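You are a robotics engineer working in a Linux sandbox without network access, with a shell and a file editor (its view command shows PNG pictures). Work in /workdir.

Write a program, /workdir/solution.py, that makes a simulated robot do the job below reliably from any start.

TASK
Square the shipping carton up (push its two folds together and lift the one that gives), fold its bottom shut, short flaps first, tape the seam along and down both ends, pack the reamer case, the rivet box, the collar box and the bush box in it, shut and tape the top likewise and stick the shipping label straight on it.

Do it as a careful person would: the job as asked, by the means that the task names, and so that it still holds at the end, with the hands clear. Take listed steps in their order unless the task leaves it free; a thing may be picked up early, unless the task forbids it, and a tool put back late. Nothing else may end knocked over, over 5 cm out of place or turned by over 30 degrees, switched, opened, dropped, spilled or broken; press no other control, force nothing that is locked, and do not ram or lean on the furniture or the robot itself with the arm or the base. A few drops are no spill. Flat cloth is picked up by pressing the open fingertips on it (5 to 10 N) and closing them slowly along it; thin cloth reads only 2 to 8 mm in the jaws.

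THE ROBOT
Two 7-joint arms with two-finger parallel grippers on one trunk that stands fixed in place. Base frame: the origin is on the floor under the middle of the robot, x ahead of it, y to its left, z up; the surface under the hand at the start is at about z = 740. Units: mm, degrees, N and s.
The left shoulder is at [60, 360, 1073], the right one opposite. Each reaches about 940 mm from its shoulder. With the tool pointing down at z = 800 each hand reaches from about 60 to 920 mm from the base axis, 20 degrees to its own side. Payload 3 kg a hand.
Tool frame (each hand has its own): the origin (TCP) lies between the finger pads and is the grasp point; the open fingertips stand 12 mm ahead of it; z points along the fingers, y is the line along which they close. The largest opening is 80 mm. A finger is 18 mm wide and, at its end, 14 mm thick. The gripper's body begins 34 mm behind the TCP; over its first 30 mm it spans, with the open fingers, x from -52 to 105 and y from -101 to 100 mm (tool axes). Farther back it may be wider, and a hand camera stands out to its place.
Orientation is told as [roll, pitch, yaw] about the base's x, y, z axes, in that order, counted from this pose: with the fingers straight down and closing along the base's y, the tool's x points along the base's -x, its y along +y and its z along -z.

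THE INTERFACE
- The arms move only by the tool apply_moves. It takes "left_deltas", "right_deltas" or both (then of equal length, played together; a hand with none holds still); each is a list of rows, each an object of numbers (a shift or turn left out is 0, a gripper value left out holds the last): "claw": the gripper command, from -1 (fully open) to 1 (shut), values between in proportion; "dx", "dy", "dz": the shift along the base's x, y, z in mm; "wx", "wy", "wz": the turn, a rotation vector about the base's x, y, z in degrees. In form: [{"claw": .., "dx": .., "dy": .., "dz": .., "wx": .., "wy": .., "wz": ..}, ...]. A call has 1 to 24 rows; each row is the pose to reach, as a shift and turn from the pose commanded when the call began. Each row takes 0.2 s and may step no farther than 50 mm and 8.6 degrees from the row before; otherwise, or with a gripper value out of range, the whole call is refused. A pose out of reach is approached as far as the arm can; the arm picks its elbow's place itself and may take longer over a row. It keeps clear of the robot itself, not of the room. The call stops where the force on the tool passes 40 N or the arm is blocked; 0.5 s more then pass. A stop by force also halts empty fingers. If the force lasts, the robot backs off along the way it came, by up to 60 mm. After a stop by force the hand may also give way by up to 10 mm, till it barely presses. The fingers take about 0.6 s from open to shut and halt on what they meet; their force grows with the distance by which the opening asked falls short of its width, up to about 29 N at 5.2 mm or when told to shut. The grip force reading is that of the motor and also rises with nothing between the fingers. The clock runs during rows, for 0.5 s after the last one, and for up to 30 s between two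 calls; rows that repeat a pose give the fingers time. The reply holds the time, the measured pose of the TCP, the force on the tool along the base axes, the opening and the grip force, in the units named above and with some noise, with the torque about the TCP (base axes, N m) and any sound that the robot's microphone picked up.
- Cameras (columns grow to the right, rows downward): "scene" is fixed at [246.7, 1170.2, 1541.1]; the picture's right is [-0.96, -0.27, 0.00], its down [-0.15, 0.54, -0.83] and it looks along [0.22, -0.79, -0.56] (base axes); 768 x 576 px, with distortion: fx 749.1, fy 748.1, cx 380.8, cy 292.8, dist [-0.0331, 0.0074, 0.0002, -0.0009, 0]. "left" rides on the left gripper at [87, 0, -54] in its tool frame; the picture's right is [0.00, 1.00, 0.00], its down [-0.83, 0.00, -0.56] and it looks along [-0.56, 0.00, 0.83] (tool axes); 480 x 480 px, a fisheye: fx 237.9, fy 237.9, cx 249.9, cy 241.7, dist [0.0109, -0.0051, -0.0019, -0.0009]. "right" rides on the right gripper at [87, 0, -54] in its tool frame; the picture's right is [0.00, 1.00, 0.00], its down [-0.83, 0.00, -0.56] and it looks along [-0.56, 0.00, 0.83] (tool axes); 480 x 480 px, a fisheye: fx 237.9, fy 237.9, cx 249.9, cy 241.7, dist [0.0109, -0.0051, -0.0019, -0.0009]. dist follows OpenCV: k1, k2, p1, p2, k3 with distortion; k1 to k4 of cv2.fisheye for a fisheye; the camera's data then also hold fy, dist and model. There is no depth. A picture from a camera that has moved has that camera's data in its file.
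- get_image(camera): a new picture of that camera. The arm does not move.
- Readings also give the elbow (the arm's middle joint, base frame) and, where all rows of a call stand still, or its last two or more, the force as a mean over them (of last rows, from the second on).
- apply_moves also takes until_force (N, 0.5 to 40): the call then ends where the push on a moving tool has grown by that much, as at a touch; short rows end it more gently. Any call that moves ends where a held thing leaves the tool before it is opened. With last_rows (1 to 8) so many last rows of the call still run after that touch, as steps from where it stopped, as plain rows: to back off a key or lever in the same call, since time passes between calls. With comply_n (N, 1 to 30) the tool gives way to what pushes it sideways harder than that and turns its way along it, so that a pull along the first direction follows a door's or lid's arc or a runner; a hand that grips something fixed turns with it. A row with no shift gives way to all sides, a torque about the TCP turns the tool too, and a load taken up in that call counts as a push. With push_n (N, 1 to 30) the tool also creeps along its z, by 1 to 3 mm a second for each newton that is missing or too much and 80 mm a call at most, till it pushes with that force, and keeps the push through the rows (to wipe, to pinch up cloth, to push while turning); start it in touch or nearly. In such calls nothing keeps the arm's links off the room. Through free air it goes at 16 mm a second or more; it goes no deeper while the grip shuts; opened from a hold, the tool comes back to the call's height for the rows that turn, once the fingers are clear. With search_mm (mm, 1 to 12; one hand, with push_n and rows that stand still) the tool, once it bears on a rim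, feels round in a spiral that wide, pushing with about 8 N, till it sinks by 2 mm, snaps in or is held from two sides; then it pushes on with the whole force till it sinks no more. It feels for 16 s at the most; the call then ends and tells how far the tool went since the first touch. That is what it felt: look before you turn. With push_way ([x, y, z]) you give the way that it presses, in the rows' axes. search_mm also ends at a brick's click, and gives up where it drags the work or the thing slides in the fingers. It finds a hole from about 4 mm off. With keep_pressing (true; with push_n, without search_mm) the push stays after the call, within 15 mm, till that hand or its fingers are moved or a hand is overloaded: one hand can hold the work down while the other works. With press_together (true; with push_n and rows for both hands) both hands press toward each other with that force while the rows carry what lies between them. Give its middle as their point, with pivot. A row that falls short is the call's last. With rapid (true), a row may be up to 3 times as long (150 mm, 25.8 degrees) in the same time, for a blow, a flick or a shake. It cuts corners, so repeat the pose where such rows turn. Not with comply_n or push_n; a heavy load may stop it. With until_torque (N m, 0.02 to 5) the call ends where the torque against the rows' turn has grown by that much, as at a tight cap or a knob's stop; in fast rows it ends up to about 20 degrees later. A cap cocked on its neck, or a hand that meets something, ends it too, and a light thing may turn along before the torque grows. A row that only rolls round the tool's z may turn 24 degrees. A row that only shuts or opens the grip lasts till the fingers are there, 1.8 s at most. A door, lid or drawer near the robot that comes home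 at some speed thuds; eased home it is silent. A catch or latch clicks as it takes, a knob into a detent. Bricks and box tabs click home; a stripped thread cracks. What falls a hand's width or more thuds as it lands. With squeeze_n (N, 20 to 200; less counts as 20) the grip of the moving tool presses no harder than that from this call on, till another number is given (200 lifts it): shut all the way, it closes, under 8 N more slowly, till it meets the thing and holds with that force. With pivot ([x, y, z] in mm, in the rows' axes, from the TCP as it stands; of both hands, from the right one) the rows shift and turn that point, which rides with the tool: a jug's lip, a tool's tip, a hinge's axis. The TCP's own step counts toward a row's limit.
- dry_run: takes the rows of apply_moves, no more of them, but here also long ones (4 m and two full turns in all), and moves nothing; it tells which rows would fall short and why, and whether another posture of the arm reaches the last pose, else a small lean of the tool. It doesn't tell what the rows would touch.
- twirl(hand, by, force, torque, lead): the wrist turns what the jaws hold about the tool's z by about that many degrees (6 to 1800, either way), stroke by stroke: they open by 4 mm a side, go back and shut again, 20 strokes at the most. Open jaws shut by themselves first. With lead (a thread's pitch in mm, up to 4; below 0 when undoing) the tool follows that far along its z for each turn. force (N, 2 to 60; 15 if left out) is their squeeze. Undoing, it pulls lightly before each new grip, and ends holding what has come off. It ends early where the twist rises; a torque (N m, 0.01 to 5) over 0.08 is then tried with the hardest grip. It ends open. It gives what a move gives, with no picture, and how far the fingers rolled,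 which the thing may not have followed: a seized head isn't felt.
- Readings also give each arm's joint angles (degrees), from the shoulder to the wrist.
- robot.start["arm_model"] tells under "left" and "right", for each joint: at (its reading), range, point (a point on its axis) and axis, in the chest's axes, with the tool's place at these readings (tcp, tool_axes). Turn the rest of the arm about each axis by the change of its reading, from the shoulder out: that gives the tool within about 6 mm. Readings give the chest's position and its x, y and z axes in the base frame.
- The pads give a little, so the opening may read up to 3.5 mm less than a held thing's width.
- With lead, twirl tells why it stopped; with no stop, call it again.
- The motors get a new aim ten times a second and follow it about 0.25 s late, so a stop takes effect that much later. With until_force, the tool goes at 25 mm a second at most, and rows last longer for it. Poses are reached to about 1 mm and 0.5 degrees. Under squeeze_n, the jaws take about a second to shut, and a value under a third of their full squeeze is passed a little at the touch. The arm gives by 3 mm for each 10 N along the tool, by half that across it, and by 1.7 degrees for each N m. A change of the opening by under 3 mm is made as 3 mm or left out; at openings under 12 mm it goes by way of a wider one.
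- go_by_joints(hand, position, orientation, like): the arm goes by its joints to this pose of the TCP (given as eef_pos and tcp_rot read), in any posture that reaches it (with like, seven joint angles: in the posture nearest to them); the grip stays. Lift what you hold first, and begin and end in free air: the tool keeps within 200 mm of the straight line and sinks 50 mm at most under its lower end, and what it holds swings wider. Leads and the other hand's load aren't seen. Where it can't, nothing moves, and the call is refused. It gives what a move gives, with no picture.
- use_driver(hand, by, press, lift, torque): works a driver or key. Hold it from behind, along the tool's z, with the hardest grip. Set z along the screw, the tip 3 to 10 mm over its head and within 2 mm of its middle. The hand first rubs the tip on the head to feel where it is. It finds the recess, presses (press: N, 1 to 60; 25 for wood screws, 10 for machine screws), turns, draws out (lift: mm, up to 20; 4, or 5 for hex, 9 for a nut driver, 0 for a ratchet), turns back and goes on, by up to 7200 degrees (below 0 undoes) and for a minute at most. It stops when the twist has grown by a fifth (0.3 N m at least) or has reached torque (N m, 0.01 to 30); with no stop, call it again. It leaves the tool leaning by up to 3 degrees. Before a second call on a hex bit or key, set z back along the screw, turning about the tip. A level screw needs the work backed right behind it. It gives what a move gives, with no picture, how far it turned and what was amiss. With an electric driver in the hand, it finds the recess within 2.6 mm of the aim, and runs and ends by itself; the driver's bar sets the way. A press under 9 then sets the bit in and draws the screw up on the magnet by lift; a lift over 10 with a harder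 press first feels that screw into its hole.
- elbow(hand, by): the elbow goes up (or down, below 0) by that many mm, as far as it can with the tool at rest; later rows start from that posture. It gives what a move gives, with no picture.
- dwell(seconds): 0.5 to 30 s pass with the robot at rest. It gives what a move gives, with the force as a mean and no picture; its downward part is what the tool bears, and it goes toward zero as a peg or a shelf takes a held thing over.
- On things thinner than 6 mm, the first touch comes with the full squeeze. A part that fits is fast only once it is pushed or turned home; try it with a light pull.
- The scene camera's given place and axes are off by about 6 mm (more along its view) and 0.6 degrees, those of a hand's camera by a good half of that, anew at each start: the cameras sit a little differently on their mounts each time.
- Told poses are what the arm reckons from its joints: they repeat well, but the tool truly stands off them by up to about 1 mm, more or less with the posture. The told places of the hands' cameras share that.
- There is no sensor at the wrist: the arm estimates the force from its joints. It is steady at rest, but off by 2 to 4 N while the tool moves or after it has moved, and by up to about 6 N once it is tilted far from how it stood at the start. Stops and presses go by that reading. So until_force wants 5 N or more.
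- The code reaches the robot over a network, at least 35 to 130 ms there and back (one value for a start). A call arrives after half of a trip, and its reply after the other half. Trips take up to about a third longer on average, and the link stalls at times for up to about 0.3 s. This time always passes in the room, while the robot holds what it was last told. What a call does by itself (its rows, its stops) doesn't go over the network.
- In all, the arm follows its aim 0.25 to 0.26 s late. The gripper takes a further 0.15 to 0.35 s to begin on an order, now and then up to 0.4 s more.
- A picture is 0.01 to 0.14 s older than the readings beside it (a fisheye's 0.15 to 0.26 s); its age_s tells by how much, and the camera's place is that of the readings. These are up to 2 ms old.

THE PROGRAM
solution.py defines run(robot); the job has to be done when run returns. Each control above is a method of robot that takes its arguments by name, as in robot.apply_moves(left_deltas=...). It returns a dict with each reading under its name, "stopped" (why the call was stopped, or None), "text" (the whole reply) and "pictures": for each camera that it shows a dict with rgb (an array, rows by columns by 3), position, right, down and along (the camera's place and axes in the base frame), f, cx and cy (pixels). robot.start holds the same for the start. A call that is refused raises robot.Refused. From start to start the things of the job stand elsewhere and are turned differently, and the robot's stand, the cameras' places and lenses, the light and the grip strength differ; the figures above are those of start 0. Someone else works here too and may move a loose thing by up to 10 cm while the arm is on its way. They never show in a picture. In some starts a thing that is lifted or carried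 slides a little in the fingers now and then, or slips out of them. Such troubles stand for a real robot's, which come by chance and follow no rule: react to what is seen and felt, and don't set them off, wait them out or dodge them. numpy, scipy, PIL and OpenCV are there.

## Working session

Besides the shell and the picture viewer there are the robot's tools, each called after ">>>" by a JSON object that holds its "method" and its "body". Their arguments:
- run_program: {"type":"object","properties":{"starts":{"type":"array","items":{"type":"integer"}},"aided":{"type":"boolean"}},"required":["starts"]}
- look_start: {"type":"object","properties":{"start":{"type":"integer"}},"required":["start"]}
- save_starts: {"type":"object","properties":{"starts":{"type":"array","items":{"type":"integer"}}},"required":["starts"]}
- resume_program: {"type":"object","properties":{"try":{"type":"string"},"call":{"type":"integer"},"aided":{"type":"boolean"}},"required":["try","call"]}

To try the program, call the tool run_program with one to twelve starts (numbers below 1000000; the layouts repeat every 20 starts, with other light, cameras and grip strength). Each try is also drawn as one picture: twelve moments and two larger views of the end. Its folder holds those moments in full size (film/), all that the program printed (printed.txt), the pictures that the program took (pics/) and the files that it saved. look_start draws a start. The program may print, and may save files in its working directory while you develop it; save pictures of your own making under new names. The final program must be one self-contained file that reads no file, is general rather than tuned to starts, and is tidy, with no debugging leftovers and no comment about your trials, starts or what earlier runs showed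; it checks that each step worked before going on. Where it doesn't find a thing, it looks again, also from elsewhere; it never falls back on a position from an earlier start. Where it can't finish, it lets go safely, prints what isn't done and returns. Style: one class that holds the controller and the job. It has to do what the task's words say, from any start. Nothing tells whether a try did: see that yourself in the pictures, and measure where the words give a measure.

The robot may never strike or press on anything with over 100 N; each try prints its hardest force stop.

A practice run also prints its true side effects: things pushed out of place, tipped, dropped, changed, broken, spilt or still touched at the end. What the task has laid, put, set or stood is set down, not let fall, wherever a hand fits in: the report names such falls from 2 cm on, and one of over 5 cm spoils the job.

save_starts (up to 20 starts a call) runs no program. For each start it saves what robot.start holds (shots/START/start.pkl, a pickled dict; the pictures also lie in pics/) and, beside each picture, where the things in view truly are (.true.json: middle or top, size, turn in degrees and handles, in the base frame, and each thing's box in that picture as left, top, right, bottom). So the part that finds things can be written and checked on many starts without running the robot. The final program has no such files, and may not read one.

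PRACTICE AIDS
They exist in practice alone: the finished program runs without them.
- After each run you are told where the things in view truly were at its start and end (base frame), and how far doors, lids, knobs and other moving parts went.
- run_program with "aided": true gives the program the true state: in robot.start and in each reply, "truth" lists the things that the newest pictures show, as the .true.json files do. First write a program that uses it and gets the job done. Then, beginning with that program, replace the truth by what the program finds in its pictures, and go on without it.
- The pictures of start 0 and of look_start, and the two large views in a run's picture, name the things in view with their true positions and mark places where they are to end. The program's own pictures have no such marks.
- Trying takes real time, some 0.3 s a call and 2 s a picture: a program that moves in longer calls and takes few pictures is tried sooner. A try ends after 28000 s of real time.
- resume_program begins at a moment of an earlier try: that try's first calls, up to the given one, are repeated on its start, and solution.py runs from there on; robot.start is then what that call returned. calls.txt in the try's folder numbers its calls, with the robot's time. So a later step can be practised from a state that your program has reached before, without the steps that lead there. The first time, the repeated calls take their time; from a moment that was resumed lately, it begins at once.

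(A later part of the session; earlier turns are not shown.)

```bash
cd /workdir/src; sed -n 420,800p p4_job.py
```

```text
        def on(outward, angle, off=0.0):
            return self.on_long_flap(outward, angle, 62, 55, off)

        def approach(outward):
            return [shift(0, 0, 50) @ on(outward, -55, 45), on(outward, -55, 45), on(outward, -55, 8)]

        self.move(left=[shift(0, 130, 0) @ self.aim["left"], approach(Y)[0]])
        self.move(left=approach(Y)[1:], right=[holder(150), holder(105)])
        self.move(right=holder(42), mm=10, hold=1)
        self.move(left=[on(Y, angle) for angle in np.linspace(-50, 70, 13)], hold=1)
        self.move(right=[holder(95), holder(130, -130)] + approach(-Y))
        self.move(left=[on(Y, angle) for angle in (78, 86, 95)], hold=1)
        self.move(right=[on(-Y, angle) for angle in np.linspace(-50, 95, 15)], hold=1)
        self.call("dwell", seconds=4)
        self.both([(on(Y, angle), on(-Y, angle)) for angle in (80, 65, 50, 35)] + [(on(Y, 35, 60), on(-Y, 35, 60))])

    def fold(self):
        self.stand_by(yaw=90)
        self.fold_short_flaps()
        self.fold_long_flaps()
        seen = self.find_carton(FOLDED)
        require(seen.long_flaps.min() > 25 and seen.short_flaps.min() > 50, "the flaps did not stay folded")

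    # ---------------------------------------------------------------- taping

    def gun_pose(self, origin, x, z, lean, roller, y=0.0):
        """Tool pose that puts the roller at x, y, z of a frame, the handle leaning toward the robot."""
        along = np.array([sin(lean), 0, -cos(lean)])
        axes = np.stack([along, np.cross(-Y, along), -Y], 1)
        return origin @ frame(np.array([x, y, z]) - axes @ roller, axes) @ tool((GUN_GRIP, 0, 0), -Z, -X)

    def gun_grasp(self, x, way, height=0.0):
        return level(*self.gun[:2, 3], self.gun[2, 3] + height, yaw_of(self.gun)) @ tool((x, 0, 0), -Z, way * X)

    def gun_room(self, poses):
        return min(self.room(poses, 50, "tape gun"), self.reach("right", poses), 10)

    def hover_gun(self):
        """Bring the right hand over the gun and follow it until it is seen where it was expected."""
        for _ in range(5):
            before = self.gun
            above = max((self.gun_grasp(x, way, height) for height in (190, 270) for x, way in ((88, -1), (40, 1))),
                        key=lambda pose: self.gun_room([pose]))
            self.travel(right=above, height=1040, opening=56, hold=1)
            views = self.look("right")
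            self.find_gun(views, around(before[:, 3], 120))
            label, fit = locate_label(views, around(self.label[:, 3], 120))
            self.label = label if fit > 0.35 else self.label
            if apart(before, self.gun)[0] < 25:
                return
        raise Trouble("the tape gun does not stay in one place")

    @staticmethod
    def gun_swing(gun, x, way, top):
        """Tool poses that raise the handle, held at x, by top degrees while the roller stays on the table."""
        return [level(*gun[:3, 3], yaw_of(gun))
                @ shift(236 - (236 - x) * cos(angle), 0, (247 - x) * sin(angle) + 29 * (cos(angle) - 1))
                @ turn(Y, -angle / 3 if top > 60 else angle / 2) @ tool((0, 0, 0), -Z, way * X)
                for angle in range(0, top + 1, 10)]

    def open_place(self, x, way, top):
        """A place with room all round, where the gun can be laid down and taken by any part of its handle."""
        taken = self.fixtures()[3:] + self.footprints(None) + [rectangle(self.carton, -108, 108, -78, 78)]

        def merit(gun):
            edge = rim(rectangle(gun, -100, 250, -85, 85))
            poses = [self.gun_swing(gun, *grip)[index] for grip in ((x, way, top), (-42, -1, 90)) for index in (0, -1)]
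            return min(clearance(edge, taken), self.reach("right", poses) - 30,
                       *(edge[:, :2].min(0) - (self.near_edge, self.gun_home[1, 3] - 150)))

        return max((level(*spot, TABLE + 29, yaw) for spot in itertools.product(range(350, 701, 50), range(-500, -149, 50))
                    for yaw in range(-180, 180, 30)), key=merit)

    def grasp_gun(self, pose, put_down):
        self.travel(right=shift(0, 0, 60) @ pose, height=950, opening=50)
        require(not self.move(right=pose, mm=5, hold=1, until_force=10), "the fingers missed the tape gun")
        require(abs(self.grip("right", 0, 4) - 22) < 3, "the fingers did not close on the tape gun")
        self.load["right"] = "tape gun", put_down

    def release_gun(self, pose, gun):
        self.move(right=shift(0, 0, -1) @ pose, mm=4, hold=1, until_force=12)
        self.release("right", 34)
        self.move(right=shift(0, 0, 150) @ pose)
        self.gun = gun

    def shift_gun(self, x, way, top):
        """Carry a fallen gun to its place, or into the open if it cannot be held there as for taping.

        Held far from the roll it pivots in the fingers; hung upright, it can be laid on its other side.
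        """
        side = way if top < 90 else -way
        goal = self.gun_home if (x, way) == (GUN_GRIP, -1) else self.open_place(x, side, top)
        up, down = self.gun_swing(self.gun, x, way, top), self.gun_swing(goal, x, side, top)
        height = 100 if self.gun[1, 3] < self.carton[1, 3] - 150 else self.foot + 135

        def put_down():
            above = shift(0, 0, height) @ down[-1]
            if top:
                self.move(right=frame(above[:3, 3], self.aim["right"][:3, :3]))
            self.travel(right=above, height=0, mm=40, deg=8)
            self.move(right=down[:0:-1] if top else raised(down, 15), mm=25)
            self.release_gun(down[0], goal)

        self.grasp_gun(up[0], put_down)
        self.move(right=up + raised(up[-1:], 30) + raised(up[-1:], height), mm=25)
        put_down()

    def stow_gun(self):
        """See that the gun lies in its place. If it has fallen, fetch it; if it is upside down, hang it over."""
        for _ in range(6):
            self.hover_gun()
            far, angle = apart(self.gun, self.gun_home)
            if far < 30 and angle < 15:
                self.gun_home = None
                return
            grips = ((-42, 90), (25, 30)) if self.gun[2, 2] < 0 else ((GUN_GRIP, 0), (25, 30), (-42, 40))
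            x, way, top = max(((x, way, top) for x, top in grips for way in (-1, 1)),
                              key=lambda grip: self.gun_room(descent(self.gun_grasp(*grip[:2]))))
            require(self.gun_room(descent(self.gun_grasp(x, way))) > -8, "there is no room to grasp the tape gun")
            self.shift_gun(x, way, top)
        raise Trouble("the tape gun could not be put back")

    def beside_carton(self, height):
        """Tool pose that holds the gun upright beside the carton, its roller at a height over the table."""
        return self.gun_pose(self.carton, 0, 11 + height - self.foot, 10, ROLLER, -160)

    def gun_way(self, gun, x):
        """Tool poses that swing the gun, held at x, from lying to beside the carton, low over all below."""
        held = tool((x, 0, 0), -Z, -X)
        lying, upright = gun @ held, self.beside_carton(0) @ shift(GUN_GRIP - x, 0, 0)
        shape = np.concatenate([rim(np.array([(*corner, z) for corner in GUN_OUTLINE]), 4) for z in (-29, 29)])
        way = [shift(0, 0, 14) @ lying]
        for share in np.linspace(0, 1, 18):
            pose = frame(blend(lying, upright, share ** 2)[:3, 3], blend(lying, upright, share)[:3, :3])
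            points = place(pose @ np.linalg.inv(held), shape)
            off_feeder = (np.abs(place(np.linalg.inv(self.label), points)[:, :2] - (15, 0)) - (72, 61)).max(1)
            floor = TABLE + 14 + 78 * ramp(-off_feeder, -30, -10)
            way.append(shift(0, 0, (floor - points[:, 2]).max()) @ pose)
        return way

    def gun_grip(self):
        return held_at(*self.look("right"), self.pose("right"))

    def return_gun(self):
        """Swing the gun back into its place, or into the open if it has slid in the fingers."""
        x = self.gun_grip()
        goal = self.gun_home if x == GUN_GRIP else self.open_place(x, -1, 0)
        way = self.gun_way(goal, x)
        at_carton = self.aim["right"][1, 3] > way[-1][1, 3] + 40
        self.travel(right=way[-1], height=at_carton * (way[-1][2, 3] + self.foot + 110))
        self.move(right=way[::-1], mm=45, deg=8.4)
        self.release_gun(shift(0, 0, -14) @ way[0], goal)

    def feel_roller(self):
        """Touch the table with the roller, which tells how far it stands out from the hand."""
        self.move(right=self.beside_carton(9), hold=2)
        free = self.force("right")[2]
        require(self.move(right=self.beside_carton(-12), mm=1, until_force=6), "the tape gun has slipped")
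        self.call("dwell", seconds=0.5)
        longer = self.pose("right")[2, 3] - self.beside_carton(0)[2, 3] + 0.05 * (self.force("right")[2] - free)
        return ROLLER + longer * X

    def run_tape(self, roller):
        """Up the far wall, along the seam, down the near wall, and tilt the gun to cut."""
        carton = self.carton

        def gun(x, z, lean, y=0.0):
            return self.gun_pose(carton, x, z, lean, roller, y)

        def on_both_flaps(height):
            return carton @ leaning((-sin(40), cos(40), 0), 30, (-50, 0, height))

        def on_left_flap(height, y=55):
            return carton @ leaning(Y, 50, (0, y, height))

        self.move(left=[on_both_flaps(170), on_both_flaps(110)], opening=60)
        self.move(left=on_both_flaps(62), mm=10)
        self.move(left=on_both_flaps(45), mm=3, hold=1)
        self.move(right=[gun(30, 40 - self.foot, 10, -160), gun(136, 6, 6, -130), gun(132, 6, 6)], hold=1)
        require(self.gun_grip() == GUN_GRIP, "the tape gun has slid in the fingers")
        self.move(right=gun(103, 6, 6), mm=4, hold=2)
        self.move(right=gun(103, 46, 6), mm=4)
        self.move(right=[gun(106, 54, 6), gun(108, 60, 6), gun(106, 61.5, 8)], mm=3)
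        self.move(right=gun(50, 61, 10), mm=7)
        self.move(left=[on_both_flaps(90), on_left_flap(110, 70), on_left_flap(70)])
        self.move(left=on_left_flap(45), opening=80, mm=5, hold=1)
        self.move(right=[gun(0, 58.5, 25), gun(-60, 56.5, 38), gun(-104, 56, 42)], mm=10)
        self.move(right=[gun(-112, 66, 48), gun(-118, 64, 58), gun(-122, 58, 70), gun(-122, 44, 80)], mm=5, deg=6)
        self.move(right=gun(-113, 44, 80), mm=2, hold=2)
        self.move(right=gun(-113, 0, 80), mm=4, hold=1)
        self.move(right=[gun(-119, 0, 70), gun(-118, 0, 55)], deg=6)
        self.sounds = ""
        for lean in (46, 39, 32):
            if "snap" not in self.sounds:
                self.move(right=gun(-117, 0, lean), deg=4, hold=1)
        self.move(right=[gun(-150, 0, 40), gun(-150, 80, 25)], mm=25)
        self.move(left=[on_left_flap(90), on_left_flap(170, 160)],
                  right=[gun(-110, 85, 15, -50), gun(-20, 60, 10, -160)])

    def is_taped(self):
        seen = self.find_carton(CLOSED)
        return seen.long_flaps.min() > 62 and taped_share(seen.views, self.carton) > 0.6

    def tape(self):
        if self.gun_home is not None:
            if self.is_taped():
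                return
            self.stand_by(yaw=50)
            self.stow_gun()
            self.find_carton(FOLDED)
        self.put_right()
        self.stand_by(yaw=50)
        self.hover_gun()
        self.gun_home = self.gun
        self.grasp_gun(self.gun_grasp(GUN_GRIP, -1), self.return_gun)
        self.move(right=self.gun_way(self.gun, GUN_GRIP), mm=45, deg=8.4)
        self.run_tape(self.feel_roller())
        self.return_gun()
        require(self.is_taped(), "the tape does not run along the seam and down both ends")

    # ---------------------------------------------------------------- packing

    def pack(self, name):
        """Lower a box into the carton, the hand's body between the short flaps or over the long ones."""
        _, point, camera, pitch = PACKED[name]
        over = self.carton @ tool((*point[:2], 165), -Z, camera) @ turn(Y, pitch)
        self.travel(right=frame((420, -540, 1100), DOWN))
        if name in self.tumbled:
            self.travel(left=over, opening=80, hold=1)
            if seen_inside(*self.look("left"), self.carton, name) > 200:
                del self.boxes[name]
                return
            self.find_box(name, self.look_over(*OUTLOOKS[1]), self.table())
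        for _ in range(5):
            grasp = self.hover(name, True)
            if grasp:
                break
            self.set_aside(name)
        require(grasp, f"there is no room to grasp the {name}")
        self.pick(name, grasp)
        pose = shift(0, 0, point[2] - 165 + self.sizes[name][2] - BOXES[name][2]) @ over
        self.travel(left=over, height=over[2, 3])
        self.move(left=shift(0, 0, -55) @ over, mm=20)
        self.move(left=pose, mm=5, hold=1, until_force=12)
        require(self.aim["left"][2, 3] < pose[2, 3] + 12, f"the {name} does not go into the carton")
        self.release("left", 8)
        self.tumbled.add(name)
        self.move(left=over, mm=20, hold=1)
        pose, _, _, fit = locate_carton(self.look("left"), self.carton, -self.foot, SPREAD, 15)
        if fit < 0.3 or apart(pose, self.carton)[0] > 3 or len(self.boxes) == 1:
            self.find_carton(SPREAD)
        del self.boxes[name]

    # ---------------------------------------------------------------- labelling

    @staticmethod
    def at_edge(origin, pitch, x, z):
        """Tool that points along x of a frame and down by pitch, one finger over the other."""
        along = np.array([cos(pitch), 0, -sin(pitch)])
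        return origin @ tool(np.array([x, 0, z]) - 12 * along, along, -Y)

    def take_label(self):
        """Pinch the end of the label that stands out from the feeder and peel it off."""
        def at(x, z):
            return self.at_edge(self.label, 57, x, z)

        for _ in range(5):
            before = self.label
            self.travel(right=self.label @ tool((-30, 0, 140), -Z, -X), opening=40, hold=1)
            self.find_label(self.look("right"), around(before[:, 3], 120))
            if apart(before, self.label)[0] < 25:
                break
        self.go_by_joints("right", at(-55, 130), ELBOW_OUT)
        self.move(right=at(-55, 3), mm=20)
        self.move(right=at(-31, 3), mm=4, until_force=10)
        self.move(right=at(-32, 18), mm=3, hold=1)
        self.grip("right", 0, 4)
        self.move(right=[at(-30, 35), at(-15, 75), at(-10, 130)], mm=6, hold=1)
        _, still_there = locate_label(self.look("right"), around(self.label[:, 3], 20))
        require(still_there < 0.3, "the label stayed on its feeder")

    def label_place(self):
        return self.carton @ shift(0, 36.5, 52)

    def lay_label(self):
        """Let the label's free end stick first, then draw it out straight and lay it down."""
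        def at(pitch, x, z):
            return self.at_edge(self.label_place(), pitch, x - 4, z)

        self.travel(right=at(35, -20, 110), height=980, hold=2)
        self.move(right=[at(35, -17, 70), at(38, -27, 50), at(45, -35, 28), at(50, -36, 19)], mm=4, hold=2)
        self.grip("right", 8, 3)
        self.move(right=at(50, -60, 32), mm=3)
        self.move(right=at(50, -110, 100), mm=15)

    def press_label(self):
        def at(x, z):
            return self.label_place() @ tool((x, 0, 12 + z), -Z, -X)

        self.travel(right=at(38, 60), height=930, opening=20)
        for x in (38, 0, -40):
            self.move(right=at(x, 15))
            self.move(right=at(x, -8), mm=3, until_force=7)
            self.move(right=at(x, 15))
        self.move(right=at(0, 130), opening=80, hold=1)
        seen, fit = locate_label(self.look("right"), around(self.carton[:, 3], 80), 106, 0)
        require(fit > 0.35 and abs(wrap(yaw_of(seen) - yaw_of(self.carton), 180)) < 6,
                "the label does not lie straight on the carton")

    def stick_label(self):
        self.stand_by(yaw=50)
        self.take_label()
        self.lay_label()
        self.press_label()

    # ---------------------------------------------------------------- the job

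    def let_go(self):
        """After a mishap: put down what is still held, open the hands and draw them clear."""
        self.call("dwell", seconds=0.5)
        for hand, (name, put_down) in list(self.load.items()):
            with contextlib.suppress(Trouble, self.robot.Refused):
                if self.opening(hand) > 10:
                    self.one(hand, shift(0, 0, max(0, 1000 - self.aim[hand][2, 3])) @ self.aim[hand], mm=20)
                    put_down()
            if self.load.pop(hand, None):
                self.tumbled.add(name)
        for hand in HANDS:
            with contextlib.suppress(Trouble, self.robot.Refused):
                self.grip(hand, min(80, self.opening(hand) + 20))
                self.one(hand, self.aim[hand] @ shift(0, 0, -50 * (self.aim[hand][2, 3] < 1020)), mm=15)
        for hand in HANDS:
            with contextlib.suppress(Trouble, self.robot.Refused):
                self.travel(**{hand: self.aside(hand, 50)}, height=1040)
            with contextlib.suppress(Trouble, self.robot.Refused):
                if self.aim[hand][2, 3] > 850:
                    self.go_by_joints(hand, self.aside(hand, 50), ELBOW_UP)

    def attempt(self, step, tries=6):
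        """Run a step; after a mishap let go, see how the carton stands and try again."""
        before = self.carton, self.foot, self.flaps
        for count in range(1, tries + 1):
            try:
                if count > 1:
                    self.carton, self.foot, self.flaps = before
                    if self.foot:
                        self.find_carton(self.flaps)
                return step()
            except (Trouble, self.robot.Refused) as trouble:
                print(f"Trouble: {trouble}")
                self.let_go()
                if count == tries:
                    raise

    def work(self, first=0):
        plan = [
            ("square the carton up", [self.survey, self.square]),
            ("fold the bottom shut", [self.stand_up, self.swing_round, self.spread, self.fold]),
            ("tape the bottom", [self.tape, self.stow_gun]),
            ("turn the carton over", [self.lay_down, self.set_upright, self.spread]),
            *((f"pack the {name}", [functools.partial(self.pack, name)]) for name in PACKED),
            ("shut the top", [self.fold]),
            ("tape the top", [self.tape, self.stow_gun]),
            ("stick the label on", [self.stick_label, self.stand_by]),
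        ]
        for index, (_, steps) in list(enumerate(plan))[first:]:
            try:
                for step in steps:
                    self.attempt(step)
            except (Trouble, self.robot.Refused):
                print("Not done: " + "; ".join(task for task, _ in plan[index:]))
                return
        print("The carton is packed, taped and labelled.")
```

```bash
cd /workdir/src; cat p3_vision.py aid.py t.py final.py; cat ../lg ../ctx ../tp ../sm; ls /workdir /workdir/runs 2>/dev/null | tail -40
```

```text
    # ---------------------------------------------------------------- looking

    def look(self, *hands):
        views = []
        for hand in hands:
            view = make_view(self.call("get_image", camera=hand)["pictures"][hand], self.opening(hand))
            if hand not in self.wood:
                self.wood[hand] = wood_colour(view)
            view.hand, view.pose = hand, view.told @ self.mount[hand]
            view.colours -= self.wood[hand]
            view.kinds = classify(view.colours)
            views.append(view)
        return views

    def look_over(self, x, y, z, tilt, yaw, opening=80):
        """Views of both hands from poses that mirror each other."""
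        self.travel(*(eye((x, y * SIDE[hand], z), tilt, yaw * SIDE[hand]) for hand in HANDS),
                    height=980 if self.foot is None else 1040, opening=opening, hold=1)
        return self.look(*HANDS)

    def seek(self, name, locate, good, views, window, wide=None):
        """What locate finds in the views; unless it fits well, search the table from other places too."""
        best = locate(views, window)
        for outlook in OUTLOOKS:
            if best[1] < good:
                other = locate(self.look_over(*outlook), self.table() if wide is None else wide)
                best = max(best, other, key=lambda found: found[1])
        require(best[1] > 0.7 * good, f"the {name} cannot be found")
        return best[0]

    def table(self):
        return np.array([self.near_edge, self.leaflet[0, 3] + 130, -650, self.left_edge])

    def survey(self):
        """Look the table over from three sides, true up the cameras and find everything."""
        views = self.look_over(470, 230, 1200, 15, 0, 0)
        views += self.look_over(520, 170, 1050, 25, 40) + self.look_over(520, 310, 1050, 25, -100)
        self.mount = true_mounts(views)
        for view in views:
            view.pose = view.told @ self.mount[view.hand]
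        self.leaflet = self.seek("leaflet", locate_leaflet, 0.3, views, (600, 900, -150, 200), (500, 1000, -400, 400))
        self.near_edge, self.left_edge = table_edges(views, self.leaflet)
        self.find_flat(views, (self.near_edge + 100, 750, -300, 350), 0.35)
        self.find_gun(views, (self.near_edge + 20, 650, -620, -150), 0.35)
        self.find_label(views, (520, 900, -560, -120), 0.26)
        for name in BOXES:
            self.find_box(name, views, self.table() + (0, -100, 350, 0), 0.28)
        self.choose_spot()

    def find_flat(self, views, window, good=0.4):
        self.carton = self.seek("flat carton", locate_flat, good, views, window)

    def find_label(self, views, window, good=0.3):
        self.label = self.seek("label", locate_label, good, views, window)

    def find_gun(self, views, window, good=0.4):
        self.gun = self.seek("tape gun", locate_gun, good, views, window)

    def find_box(self, name, views, window=None, good=0.35):
        """Find a box, which lies flat unless it has tumbled on to a side or an end."""
        taken = self.footprints(name) + self.fixtures()
        taken += [rectangle(self.carton, -108, 108, -78, 78)] if self.foot else []

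        def locate(views, window):
            pose, fit = locate_box(views, name, window, BOXES[name], taken)
            options = [(fit + 0.1, fit, pose, BOXES[name])]
            for size in (np.take(BOXES[name], order) for order in ((0, 2, 1), (1, 2, 0)) if name in self.tumbled):
                pose, fit = locate_box(views, name, window, size, taken)
                options.append((fit, fit, pose, size))
            _, fit, pose, size = max(options, key=lambda option: option[0])
            return (pose, size), fit

        window = around(self.boxes[name][:, 3], 120) if window is None else window
        self.boxes[name], self.sizes[name] = self.seek(name, locate, good, views, window)

    def find_carton(self, flaps):
        """Look at the squared carton from two corners, and from the sides if it is not as expected.

        Returns the views, with the flap angles and the shear that they show.
        """
        hands, views = [hand for hand in HANDS if hand not in self.load], []
        for x, y, tilt, yaw in ((195, 195, 52, -135), (0, 280, 45, -90)):
            self.travel(**{hand: eye(self.carton[:3, 3] + (x * SIDE[hand], y * SIDE[hand], 225), tilt,
                                     yaw + 180 * (hand == "right")) for hand in hands}, height=1030, hold=1)
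            views += self.look(*hands)
            pose, angles, shear, fit = locate_carton(views, self.carton, -self.foot, flaps)
            if len(views) > 1 and fit > 0.3 and np.abs(angles - flaps).max() < 25:
                break
        require(fit > 0.26, "the carton cannot be found")
        self.carton, self.flaps = pose, flaps
        return SimpleNamespace(views=views, long_flaps=angles[:2], short_flaps=angles[2:], shear=shear)

import time
np.set_printoptions(precision=1,suppress=True,linewidth=200)
class Dev(Packer):
    TRUTH=True
    def __init__(s,robot):
        s.f=open('log.txt','a'); s.n=0; s.T={}; s.note(robot.start); super().__init__(robot)
    def log(s,*a): print(*a,file=s.f,flush=True)
    def note(s,o):
        if o.get('truth'): s.fresh={t['name'].replace('shipping carton ',''):t for t in o['truth']}; s.T.update(s.fresh)
    def call(s,name,**kw):
        import sys
        o=super().call(name,**kw); s.n+=1; s.note(o); s.last=o
        f=sys._getframe(1)
        while f.f_code.co_name in('call','play','move','one','both','grip','travel','look','pic','release','carry'): f=f.f_back
        if 'left_eef_pos' in o and name!='get_image':
            hs=[h for h in HANDS if h+'_deltas' in kw or kw.get('hand')==h] or HANDS
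            s.log(f"#{s.n} t={o['time_s']} {f.f_code.co_name}",*[f"{h[0].upper()} {np.round(o[h+'_eef_pos']).astype(int)} {np.round(o[h+'_tcp_rot']).astype(int)} F{np.round(o[h+'_ft_force']).astype(int)} M{o[h+'_torque']} o{o[h+'_opening']:.0f} Q{np.round(o[h+'_joint angles']).astype(int)}" for h in hs],o['stopped'] or '',
              *[f'{k}: {v}' for k,v in o.items() if not any(k.startswith(p) for p in('left_','right_','chest','time_s','stopped','text','truth','pictures','right joints','left joints'))])
        return o
    def pic(s,c='scene'):
        o=s.call('get_image',camera=c); out=[]
        for t in o.get('truth') or []:
            n=t['name']
            if n=='shipping carton': out.insert(0,f"carton {t['centre']} yaw {t['yaw']} tilt {t['tilt']}")
            elif n=='shipping label' and t['centre'][2]!=815: out.insert(0,f"LABEL {t['centre']} yaw {t['yaw']} tilt {t['tilt']} z {t['foot_top_z']}")
            elif 'now' in t: out.append(''.join(w[0] for w in n.split()[2:]).replace('bbf','Bb').replace('btf','Bt').replace('bw','Bw')+f"={t['now']:.1f}")
        s.log(f'#{s.n} PIC',c,' '.join(sorted(out))); return o
    def tf(s,n,dz=0,dyaw=0,key='centre'):
        t=s.T[n]; p=t[key] if key=='centre' else t[key][0]
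        return level(p[0],p[1],p[2]+dz,t['yaw']+dyaw)
    def restore(s):
        import pickle,base64; s.__dict__.update(pickle.loads(base64.b64decode(STATE)))
    def save(s):
        import pickle
        pickle.dump({k:v for k,v in s.__dict__.items() if k in('mount','wood','boxes','sizes','gun','gun_home','label','carton','flaps','spot','near_edge','left_edge','leaflet','tumbled','foot')},open(f'state_{s.n:04}.pkl','wb'))
    def look(s,*hands):
        import pickle,sys
        V=[]
        for h in hands:
            v,=super().look(h); V.append(v); tag=getattr(s,'tag',None) or sys._getframe(1).f_code.co_name
            pickle.dump(dict(hand=h,tag=tag,picture=s.last['pictures'][h],truth=s.last.get('truth'),opening=s.opening(h),tool=s.pose(h),mount=s.mount[h],wood=s.wood[h],carton=s.carton,boxes=dict(s.boxes),gun=s.gun,label=s.label,n=s.n),open(f'v_{s.n:03}_{tag}_{h}.pkl','wb'))
        return V
    def snap(s,tag,*hands):
        s.tag=tag; s.look(*hands); s.tag=None
    def err(s,F,n,key='centre',d=0,per=360):
        r=f"{n} {F[:3,3]} {yaw_of(F):.1f} fit {s.fits}"
        if n in getattr(s,'fresh',{}):
            t=s.fresh[n]; p=t[key] if key=='centre' else t[key][0]; r+=f" err {F[:2,3]-p[:2]} {wrap(yaw_of(F)-t.get('yaw',0)-d,per):.1f} tilt {t.get('tilt')}"
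        s.log('    SEEN',r)
    def seek(s,name,locate,*a):
        s.fits=[]
        def l(*b):
            r=locate(*b); s.fits.append(round(float(r[1]),2)); return r
        try: return super().seek(name,l,*a)
        except Trouble: s.log('    NOT FOUND',name,s.fits); raise
    def find_box(s,name,*a,**k): super().find_box(name,*a,**k); s.err(s.boxes[name],name,per=180)
    def find_gun(s,*a): super().find_gun(*a); s.err(s.gun,'red tape gun','handles')
    def find_label(s,*a): super().find_label(*a); s.err(s.label,'shipping label',d=90)
    def find_flat(s,*a): super().find_flat(*a); s.err(s.carton,'shipping carton')
    def survey(s):
        super().survey(); s.log('    SURVEY spot',s.spot,'edges',s.near_edge,s.left_edge,'leaflet',s.leaflet[:2,3])
    def find_carton(s,flaps):
        before=s.carton; s.fresh={}; s.T={k:v for k,v in s.T.items() if 'wall' not in k and 'flap' not in k and k!='shipping carton'}
        try: r=super().find_carton(flaps)
        finally: s.log('    CARTON',*[f"{p[:2,3]} yaw {math.degrees(math.atan2(-p[0,1],p[1,1])):.1f} moved {apart(p,before)[0]:.0f} flaps {fl.astype(int)} shear {sh:.0f} fit {fit:.2f};" for p,fl,sh,fit in LAST],s.truth_carton(LAST[-1][0]) if LAST else ''); LAST.clear()
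        if flaps==CLOSED: s.log('    TAPE',taped_share(r.views,s.carton))
        return r
    def truth_carton(s,p):
        T=s.T; r=''
        for a,b in (('shipping carton','back wall'),('left wall','right wall')):
            if a in T and b in T: r=f"err {p[:2,3]-(np.array(T[a]['centre'][:2])+T[b]['centre'][:2])/2}"; break
        return r+' '+' '.join(sorted(''.join(w[0] for w in n.split()).replace('bbf','Bb').replace('btf','Bt').replace('bw','Bw')+f"={t['now']:.0f}" for n,t in T.items() if 'now' in t and ('flap' in n or n=='left wall')))
    def let_go(s):
        import sys; s.log('MISHAP',sys.exc_info()[1]); s.save(); s.pic('scene'); s.snap('mishap',*HANDS); super().let_go()
    def attempt(s,step,*a):
        s.log('STEP',getattr(step,'__name__',None) or step.args,f'#{s.n}'); s.save(); return super().attempt(step,*a)
LAST=[]
_locate_carton=locate_carton
def locate_carton(*a):
    r=_locate_carton(*a); LAST.append(r); return r
def dev(job):
    def run(robot):
        s=Dev(robot)
        try: job(s)
        except Trouble as e:
            s.log('TROUBLE',e,s.now['text'][:0]); s.pic('scene'); s.pic('left'); s.pic('right')
        except Exception:
            import traceback; s.log(traceback.format_exc())
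    return run
@dev
def run(s):
    s.work(); s.pic('scene')


def run(robot):
    Packer(robot).work()
#!/bin/bash
d=$(ls -d /workdir/runs/${1}* | tail -1); sed 's/M\[[^]]*\]//g; s/Q\[[^]]*\]//g; s/  */ /g; s/\[ /[/g' $d/log.txt | cut -c1-${2:-230}
#!/bin/bash
# ctx RUN before after width : lines round each MISHAP
./lg $1 ${4:-190} | grep -v "let_go\| PIC " | grep -B${2:-4} -A${3:-3} "^MISHAP\|^TROUBLE\|Traceback"
#!/bin/bash
# tp RUN N lines width: lines of the Nth tape step
awk -v n=$2 '/^STEP tape/{c++} c>=n' runs/$1/log.txt | grep -v "let_go\| PIC" | sed -n "$3" | sed 's/Q\[[^]]*\]//g; s/  */ /g; s/\[ /[/g; s/stops so far.*//' | cut -c1-${4:-150}
#!/bin/bash
# short summary of runs: steps, mishaps, carton sightings
for d in /workdir/runs/${1}*; do echo "== $(basename $d) $(grep -oE ' t=[0-9]+' $d/log.txt | tail -1) $(cat $d/printed.txt | tr '\n' '|' | cut -c1-${3:-400})"; grep -E "${2:-MISHAP|NOT FOUND|Traceback|Error}" $d/log.txt | sed 's/M\[[^]]*\]//g; s/Q\[[^]]*\]//g; s/  */ /g; s/\[ /[/g' | cut -c1-${4:-200}; done
035_start9
036_start13
036_start14
036_start15
036_start16
036_start17
036_start18
036_start19
037_start16
038_start16
039_start16
040_start10
040_start8
041_start16
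042_start16
043_start16
044_start16
045_start16
046_start24
046_start28
046_start32
046_start37
047_start24
047_start37
048_start23
048_start37
049_start37
050_start37
051_start23
051_start33
051_start34
051_start38
052_start21
052_start23
052_start34
052_start35
053_start21
053_start23
053_start34
053_start35
```

```bash
cd /workdir/src; cat p1_see.py
```

```text
# -------------------------------------------------------------------- pictures

def fisheye(lens, local):
    """Pixels of points given in a camera's frame."""
    off_axis = np.hypot(local[..., 0], local[..., 1]) + 1e-9
    angle = np.arctan2(off_axis, local[..., 2])
    bent = angle * np.polyval([*lens["dist"][::-1], 1], np.minimum(angle, 1.2) ** 2) / off_axis
    return local[..., :2] * bent[..., None] * (lens["f"], lens["fy"]) + (lens["cx"], lens["cy"])


def pixels(view, points):
    return fisheye(view.lens, (np.asarray(points, float) - view.pose[:3, 3]) @ view.pose[:3, :3])


def read(image, where):
    """Values of an image at pixels of any shape; zero outside it."""
    flat = np.asarray(where, np.float32).reshape(-1, 2)
    padded = np.resize(flat, (len(flat) // 512 + 1, 512, 2))
    values = cv2.remap(image, padded, None, cv2.INTER_LINEAR).reshape(-1, *image.shape[2:])
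    return values[:len(flat)].reshape(*np.shape(where)[:-1], *image.shape[2:])


def ground(x0, x1, y0, y1, step, z=TABLE):
    """Grid of points on a level plane; rows go along x, columns along y."""
    x, y = np.meshgrid(np.arange(x0, x1, step), np.arange(y0, y1, step), indexing="ij")
    return np.stack([x, y, np.full(x.shape, z)], -1).astype(float)


def ramp(values, low, high):
    return np.clip((values - low) / (high - low), 0, 1)


def unhidden(lens, shape, opening):
    """One where a hand's camera sees the room, zero on the hand itself and outside the lens."""
    rows, columns = np.indices(shape)
    across = columns - shape[1] / 2
    mask = (np.hypot(columns - lens["cx"], rows - lens["cy"]) < 256) & (rows < 394 - across ** 2 / 950)
    mask = mask.astype(np.float32)
    for side in (-1, 1):
        finger = [(x, side * (opening / 2 + y), z) for x in (-13, 13)
                  for y, z in ((-2, 14), (15, 14), (-2, -36), (36 - opening / 6, -36), (22, -6))]
        outline = fisheye(lens, place(np.linalg.inv(CAMERA), finger))
        cv2.fillConvexPoly(mask, cv2.convexHull(np.round(outline).astype(np.int32)), 0)
    return mask


def make_view(picture, opening):
    """A hand camera's picture with its pose and its log colours: red/green, green/blue, brightness."""
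    told = frame(picture["position"], np.stack([picture[axis] for axis in ("right", "down", "along")], 1))
    lens = {key: picture[key] for key in ("f", "fy", "cx", "cy", "dist")}
    red, green, blue = np.log(picture["rgb"].astype(np.float32) + 4).transpose(2, 0, 1)
    return SimpleNamespace(told=told, pose=told, lens=lens, seen=unhidden(lens, red.shape, opening), slopes={},
                           colours=np.dstack([red - green, green - blue, (red + green + blue) / 3]))


def wood_colour(view):
    """Colour of the table in a view from above; the card on it is a little greener."""
    colours = read(view.colours, pixels(view, ground(380, 620, -450, 450, 5))).reshape(-1, 3)
    colours = colours[(np.abs(colours[:, :2] - (0.22, 0.3)) < 0.2).all(1)]
    redness = colours[:, 0] - 0.6 * colours[:, 1]
    return np.median(colours[redness > np.percentile(redness, 40)], 0)


def classify(colours):
    """Maps from 0 to 1 of what the pixels show, given their colours relative to the table's."""
    u, v, light = colours.transpose(2, 0, 1)
    cool, red = ramp(-u - v, 0.18, 0.38), ramp(u - v, 0.3, 0.5)
    blue, green = ramp(-v, 0.38, 0.5), np.minimum(ramp(-u, 0.25, 0.4), ramp(v, -0.2, -0.1))
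    orange = np.minimum(ramp(u, 0.12, 0.26), ramp(v, 0.03, 0.15))
    thing, pale = np.maximum.reduce([cool, red, orange]), cool * (1 - np.maximum(blue, green))
    greener = cv2.GaussianBlur(0.6 * v - u, (0, 0), 1)
    return {"thing": thing, "red": red, "blue": blue, "green": green, "orange": orange, "pale": pale,
            "white": pale * ramp(light, -0.6, 0), "dark": ramp(-light, 0.5, 1),
            "card": (1 - thing) * ramp(greener, 0.006, 0.03), "wood": (1 - thing) * ramp(-greener, -0.03, -0.006)}


def lookup(values, window, step):
    return lambda points: read(values, (points[..., ::-1] - (window[2], window[0])) / step)


def chart(views, kinds, heights, window, step=2.0, closed=1):
    """Map over the table: +0.5 where the views show one of the kinds at all heights, -0.5 where not."""
    grid = ground(*window, step)
    total = weight = 1e-6
    for view in views:
        image = np.minimum(sum(view.kinds[kind] for kind in kinds), 1) - 0.5
        image = cv2.morphologyEx(image, cv2.MORPH_CLOSE, np.ones((closed, closed)))
        where = [pixels(view, grid + height * Z) for height in heights]
        share = (np.min([read(view.seen, spots) for spots in where], 0)
                 * (300 / np.linalg.norm(grid - view.pose[:3, 3], axis=2)) ** 4)
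        total = total + share * np.min([read(image, spots) for spots in where], 0)
        weight = weight + share
    return lookup(cv2.GaussianBlur((total / (weight + 1e-3)).astype(np.float32), (0, 0), 1.2), window, step)


def covered(outlines, window, step=3.0):
    """Map over the table that is one inside the outlines."""
    values = np.zeros(ground(*window, step).shape[:2], np.float32)
    for outline in outlines:
        cv2.fillConvexPoly(values, np.int32((outline[:, 1::-1] - (window[2], window[0])) / step + 0.5), 1)
    return lookup(values, window, step)


def laid(trials, points):
    """Points of a pattern, laid out at each trial of x, y and yaw."""
    pattern = np.asarray(points, float).view(complex)[:, 0]
    spots = (trials[:, :1] + 1j * trials[:, 1:2]) + np.exp(1j * np.radians(trials[:, 2:3])) * pattern
    return spots[..., None].view(float)


def border(x0, x1, y0, y1, grown=0.0, spacing=12):
    """Points along the sides of a rectangle, moved outward by grown."""
    xs, ys = (np.linspace(a + 4, b - 4, round((b - a) / spacing) + 1) for a, b in ((x0, x1), (y0, y1)))
    return np.array([(x, y) for x in xs for y in (y0 - grown, y1 + grown)]
                    + [(x, y) for y in ys for x in (x0 - grown, x1 + grown)])


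def circle(x, y, radius):
    return np.array([(x + radius * cos(angle), y + radius * sin(angle)) for angle in range(0, 360, 15)])


def search(score, start, reach, step, rounds=4):
    """The best trial and its score on a grid round start, refined in rounds."""
    best, reach, step = (np.array(values, float) for values in (start, reach, step))
    for _ in range(rounds):
        axes = [middle + size * np.arange(-count, count + 1)
                for middle, size, count in zip(best, step, np.ceil(reach / step - 1e-6))]
        trials = np.stack(np.meshgrid(*axes), -1).reshape(-1, len(best))
        scores = np.concatenate([score(part) for part in np.array_split(trials, len(trials) // 2000 + 1)])
        best, reach, step = trials[scores.argmax()], 1.2 * step * (reach > 0), step / 2.5
    return best, scores.max()


def match(terms, window, yaw, yaw_reach, step=5, yaw_step=10, rounds=4):
    """Best x, y, yaw in a window for terms of weight, chart and pattern, and the score there."""
    def score(trials):
        return sum(weight * values(laid(trials, pattern)).mean(1) for weight, values, pattern in terms)

    x0, x1, y0, y1 = window
    return search(score, ((x0 + x1) / 2, (y0 + y1) / 2, yaw), ((x1 - x0) / 2, (y1 - y0) / 2, yaw_reach),
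                  (step, step, yaw_step), rounds)


def around(point, reach):
    return np.array([point[0] - reach, point[0] + reach, point[1] - reach, point[1] + reach])


def widened(window, margin):
    return np.add(window, (-margin, margin, -margin, margin))


def features(view):
    """Rays to the marks that a view shows on the table, their looks and whether they lie on wood."""
    grid = ground(200, 950, -650, 650, 1.25, TABLE + 10)
    where = pixels(view, grid)
    grey = read(view.colours[..., 2], where)
    grey = 128 + 220 * (cv2.GaussianBlur(grey, (0, 0), 0.8) - cv2.GaussianBlur(grey, (0, 0), 12))
    usable = (read(view.seen, where) > 0.99) & (np.linalg.norm(grid - view.pose[:3, 3], axis=2) < 750)
    keys, looks = cv2.SIFT_create(2500, contrastThreshold=0.01).detectAndCompute(
        np.clip(grey, 0, 255).astype(np.uint8), cv2.erode(usable.astype(np.uint8), np.ones((9, 9))))
    spots = np.array([key.pt for key in keys])
    rays = (read(grid.astype(np.float32), spots) - view.pose[:3, 3]) @ view.pose[:3, :3]
    wood = read(cv2.blur(read(view.kinds["wood"], where), (21, 21)), spots) > 0.8
    return rays / np.linalg.norm(rays, axis=1, keepdims=True), looks, wood


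def meet(first, first_rays, second, second_rays):
    """By how many pixels the rays from two camera poses miss each other, and at what height."""
    a, b = first_rays @ first[:3, :3].T, second_rays @ second[:3, :3].T
    normal, base = np.cross(a, b), second[:3, 3] - first[:3, 3]
    size = np.linalg.norm(normal, axis=1) + 1e-9
    along_a, along_b = ((np.cross(base, ray) * normal).sum(1) / size ** 2 for ray in (b, a))
    return 240 * (normal @ base) / size / np.hypot(along_a, along_b), first[2, 3] + along_a * a[:, 2]


def true_mounts(views):
    """Small corrections of the cameras' told poses that make their views agree with each other."""
    pairs = []
    for (one, marks), (other, others) in itertools.combinations([(view, features(view)) for view in views], 2):
        a, b = np.array([(best.queryIdx, best.trainIdx) for best, second
                         in cv2.BFMatcher().knnMatch(marks[1], others[1], 2)
                         if best.distance < 0.85 * second.distance], int).reshape(-1, 2).T
        miss, height = meet(one.told, marks[0][a], other.told, others[0][b])
        fits = (np.abs(miss) < 8) & (np.abs(height - TABLE - 35) < 65)
        pairs.append((one, marks[0][a[fits]], other, others[0][b[fits]], marks[2][a[fits]]))

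    def mounts(values):
        return {hand: frame(3 * part[:3], rot(part[3:], 0.35)) for hand, part in zip(HANDS, values.reshape(2, 6))}

    def misfit(values):
        mount, parts = mounts(values), [1.5 * values]
        for one, rays, other, others, wood in pairs:
            miss, height = meet(one.told @ mount[one.hand], rays, other.told @ mount[other.hand], others)
            parts += [miss, 0.25 * (height[wood] - TABLE)]
        return np.concatenate(parts)

    values = np.zeros(12)
    for scale in (2, 0.8, 0.4):
        values = least_squares(misfit, values, loss="cauchy", f_scale=scale).x
    return mounts(values)


def locate_box(views, name, window, size, taken=(), floor=0.0):
    """Pose of the top of a box that lies with the given size, and how well it fits, up to 1."""
    length, width, height = size
    outline, colour = (-length / 2, length / 2, -width / 2, width / 2), COLOURS[name]
    area, heights = widened(window, 80), (floor + 1, floor + height)
    step = 3 if window[1] - window[0] > 300 else 1.5
    own, thing = (chart(views, kinds, heights, area, step, 5) for kinds in ({"pale", colour}, ["thing"]))
    rim, core = border(*outline, -3), border(*outline, -10, 20)
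    terms = [(0.6, own, rim), (0.4, own, core), (-1, thing, border(*outline, 3)), (-1, covered(taken, area), core)]
    if colour != "pale":
        terms.append((0.3, chart(views, [colour], heights[1:], area, step), rim))
    (x, y, yaw), score = match(terms, window, 0, 85)
    return level(x, y, TABLE + floor + height, yaw), score


def locate_gun(views, window):
    """Pose of the tape gun and how well it fits. Turned over, it shows its side plate instead of its hub."""
    area = widened(window, 250)
    handle, low_handle, hub = (chart(views, ["red"], heights, area) for heights in ((22, 36), (14, 28), (58,)))
    plate, outline = chart(views, ["pale"], [57], area), np.array([(49, 15), (49, -37), (153, -37), (235, 37)])
    right_way = [(0.5, handle, border(-60, 60, -11, 11, -3)), (-0.5, handle, border(-60, 60, -11, 11, 3)),
                 (0.5, hub, circle(131, 25, 33)), (-0.5, hub, circle(131, 25, 41))]
    turned_over = [(0.5, low_handle, border(-60, 35, -11, 11, -3)), (-0.5, low_handle, border(-60, 35, -11, 11, 3)),
                   *((0.5 * side, plate, rim(outline + side * np.array([(4, -4), (4, 4), (-2, 4), (-16, -6)])))
                     for side in (1, -1))]
    found = []
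    for terms, height, roll in ((right_way, 29, 0), (turned_over, 21, 180)):
        (x, y, yaw), score = match(terms, window, 0, 178, 7, 5, 5)
        found.append((level(x, y, TABLE + height, yaw) @ turn(X, roll), score))
    return max(found, key=lambda option: option[1])


def held_at(view, hand_pose):
    """Where the fingers hold the gun: its handle's end comes into their camera's view if it has slid."""
    xs = np.arange(103)
    where = pixels(view, place(hand_pose, [[(x, y, 13 * np.sign(87 - x)) for y in (-6, 0, 6)] for x in xs]))
    bare = (read(view.kinds["red"], where).max(1) < 0.3) & (where[:, 1, 1] > 3)
    return xs[bare][0] - 62 if bare.any() else GUN_GRIP


def locate_label(views, window, height=75, feeder=0.3):
    """Pose of the label at a height; on its feeder, x points away from the end that stands out."""
    area = widened(window, 110)
    white, dark = (chart(views, [kind], [height], area, 1.5) for kind in ("white", "dark"))
    terms = [(0.8, white, border(-57, 57, -38, 38, -3)), (-0.8, white, border(-57, 57, -38, 38, 3)),
             (feeder, dark, border(-33, 85, -60, 60, -7))]
    (x, y, yaw), score = match(terms, window, 0, 80, 5, 8)
    return level(x, y, TABLE + height, yaw), score


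def locate_flat(views, window):
    """Pose of the flat carton; the dark slots between its flaps tell which way round it lies."""
    area = widened(window, 230)
    card, dark = chart(views, ["card"], [7], area, 2.5), chart(views, ["dark"], [10], area, 2.5)
    terms = [(0.5 * side, card, border(-180, 180, -126, 126, -side * grown, 25)) for side in (-1, 1) for grown in (4, 12)]
    (x, y, yaw), score = match(terms, window, -90, 88, 10, 5, 5)
    slots = [(x, y) for x in range(-34, -25, 2) for y in range(-120, 121, 8) if abs(y) > 58]
    yaw += 180 * dark(laid(np.array([(x, y, yaw), (x, y, yaw + 180)]), slots)).mean(1).argmax()
    return level(x, y, TABLE, yaw) @ shift(-75, 0, 0), score


def locate_leaflet(views, window):
    """Middle of the line on which the leaning leaflet stands."""
    base, face = (chart(views, ["thing"], [height], widened(window, 260), 3) for height in (0, 40))
    along, ends = np.linspace(-200, 200, 21), np.array([-1, 1])
    terms = [(0.6, base, [(5, y) for y in along]), (-0.6, base, [(-5, y) for y in along]),
             (0.2, face, [(29, y) for y in 204 * ends]), (-0.2, face, [(22, y) for y in 217 * ends]),
             (0.2, base, [(6, y) for y in 204 * ends]), (-0.2, base, [(4, y) for y in 217 * ends])]
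    (x, y, yaw), score = match(terms, window, 0, 24, 6, 2)
    return level(x, y, TABLE, yaw), score


def table_edges(views, leaflet):
    """The x of the table's near edge and the y of its left edge."""
    grid = ground(120, leaflet[0, 3] - 30, -400, 750, 4)
    top = chart(views, ["thing"], [0], (100, 900, -420, 770), 4)(grid[..., :2]) < 0
    near = np.argmax(np.cumsum(0.5 - top[:, :180].mean(1))) + 1
    left = np.argmax(np.cumsum(top[near:].mean(0) - 0.5))
    return grid[near, 0, 0], grid[0, left, 1]


def eye(point, tilt, yaw):
    """Tool pose with the camera at point, tilted from straight down toward the direction yaw."""
    axes = rot(Z, yaw) @ rot(Y, 34 - tilt) @ DOWN
    return frame(np.asarray(point, float) - axes @ CAMERA[:3, 3], axes)


def carton_panels(foot, flaps, shear=0.0):
    """Corners of the four walls, down to foot, and of their upper flaps, folded in by the given angles."""
    walls, leaves = [], []
    for (outward, distance, half, hinge), angle in zip(WALLS, flaps):
        across, top = np.cross(Z, outward), distance * outward + hinge * Z
        low, tip = distance * outward + foot * Z, top + 75 * (cos(angle) * Z - sin(angle) * outward)
        walls.append([top - half * across, low - half * across, low + half * across, top + half * across])
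        leaves.append([end + side * (half - 3) * across for end, side in ((top, -1), (tip, -1), (tip, 1), (top, 1))])
    panels = np.array(walls + leaves)
    panels[..., 0] += panels[..., 1] * sin(shear)
    return panels


def in_sight(camera, points, panels):
    """Which points no panel hides from a camera."""
    rays = points - camera
    hidden = np.zeros(len(points), bool)
    for first, second, _, last in panels:
        normal = np.cross(second - first, last - first)
        share = ((first - camera) @ normal) / (rays @ normal + 1e-9)
        within = (camera + share[:, None] * rays - first) @ np.linalg.pinv([second - first, last - first])
        hidden |= ((np.abs(within - 0.5) < 0.5).all(1) & (share > 0)
                   & ((1 - share) * np.linalg.norm(rays, axis=1) > 9))
    return ~hidden


def edge_points(panels, spacing):
    """Points along the free edges of panels, and the direction of the edge at each."""
    points, ways = [], []
    for start, end in zip(panels[:, :3].reshape(-1, 3), panels[:, 1:].reshape(-1, 3)):
        length = np.linalg.norm(end - start)
        count = max(2, round(length / spacing))
        points.append(start + np.outer((np.arange(count) + 0.5) / count, end - start))
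        ways.append(np.tile((end - start) / length, (count, 1)))
    return np.concatenate(points), np.concatenate(ways)


def slopes(view, blur):
    """Steps in colour and brightness across the columns and the rows of a view."""
    image = cv2.GaussianBlur(view.colours * np.float32((2, 2, 1)), (0, 0), blur) * (blur / 3.2)
    return [cv2.Sobel(image, cv2.CV_32F, *order) * view.seen[..., None] for order in ((1, 0), (0, 1))]


def edge_score(views, blur, panels, chosen, spacing=12):
    """Function that tells how well edges show in the views, for trials that shift and turn the panels."""
    points, ways = edge_points(panels[chosen], spacing)
    middle, parts = panels[:4].mean((0, 1)), []
    for view in views:
        shown = in_sight(view.pose[:3, 3], points, panels) & (read(view.seen, pixels(view, points)) > 0.5)
        along = pixels(view, points[shown] + ways[shown]) - pixels(view, points[shown])
        if blur not in view.slopes:
            view.slopes[blur] = slopes(view, blur)
        parts.append((view, points[shown] - middle * (1, 1, 0), along / np.linalg.norm(along, axis=1, keepdims=True)))

    def score(trials):
        total = 0
        for view, spots, along in parts:
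            level_part = laid(trials + (*middle[:2], 0), np.ascontiguousarray(spots[:, :2]))
            where = pixels(view, np.dstack([level_part, np.broadcast_to(spots[:, 2], level_part.shape[:2])]))
            right, down = (read(image, where) for image in view.slopes[blur])
            across = np.linalg.norm(right * along[:, 1:] - down * along[:, :1], axis=2)
            lengthwise = np.linalg.norm(right * along[:, :1] + down * along[:, 1:], axis=2)
            strength = np.maximum(across - lengthwise, 0)
            total = total + (strength / (strength + 0.2)).sum(1)
        return total / (sum(len(spots) for _, spots, _ in parts) + 10)

    return score


def locate_carton(views, guess, foot, expected, reach=110):
    """Pose, flap angles and shear of the squared carton, and how well its edges show."""
    pose, flaps, shear, still = guess, np.array(expected, float), 0.0, np.zeros((1, 3))

    def score(blur, chosen=slice(None), spacing=12):
        return edge_score(views, blur, place(pose, carton_panels(foot, flaps, shear)), chosen, spacing)

    for blur, far, turned, step in ((3, reach, 4 + reach / 5, 7), (1.5, 8, 3, 2), (0.8, 3, 1.5, 1)):
        (x, y, yaw), fit = search(score(blur, spacing=8 * blur), (0, 0, 0), (far, far, turned), (step, step, step / 2), 3)
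        pose = frame(pose[:3, 3] + (x, y, 0), rot(Z, yaw) @ pose[:3, :3])
        if blur < 1:
            break
        for index in range(4):
            options = expected[index] + np.arange(-24, 25, 3) if blur > 2 else np.arange(-90, 93, 2)
            scores = []
            for flaps[index] in options:
                scores.append(score(blur, [4 + index])(still)[0])
            flaps[index] = options[np.argmax(scores - 0.2 * ramp(np.abs(options - expected[index]), 10, 35))]
        options = shear + np.arange(-4, 5) * blur / 1.5
        scores = []
        for shear in options:
            scores.append(score(blur)(still)[0])
        shear = options[np.argmax(scores)]
    return pose, flaps, shear, fit


def taped_share(views, carton):
    """Least share of tape seen on the near and far half of the seam and down each end."""
    across = np.array([-62, -50, -12, -4, 4, 12, 50, 62])
    shares = []
    for end in (1, -1):
        view = max(views, key=lambda view: end * place(np.linalg.inv(carton), view.pose[:3, 3])[0])
        for strip in ([(end * x, 53) for x in range(5, 100, 10)], [(end * 108, z) for z in range(8, 45, 6)]):
            points = place(carton, [[(x, y, z) for y in across] for x, z in strip])
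            warmth = read(view.colours, pixels(view, points)) @ (1, 1, 0)
            seam, beside = np.median(warmth[:, 2:6], 1), np.median(warmth[:, [0, 1, 6, 7]], 1)
            shares.append(np.mean(seam - beside > 0.08))
    return min(shares)


def seen_inside(view, carton, name):
    """Area in square millimetres that shows a box's colour within the carton's walls."""
    points = place(carton, ground(-100, 101, -70, 71, 2, 20).reshape(-1, 3))
    return 4 * read(view.kinds[COLOURS[name]] * view.seen, pixels(view, points)).sum()
```

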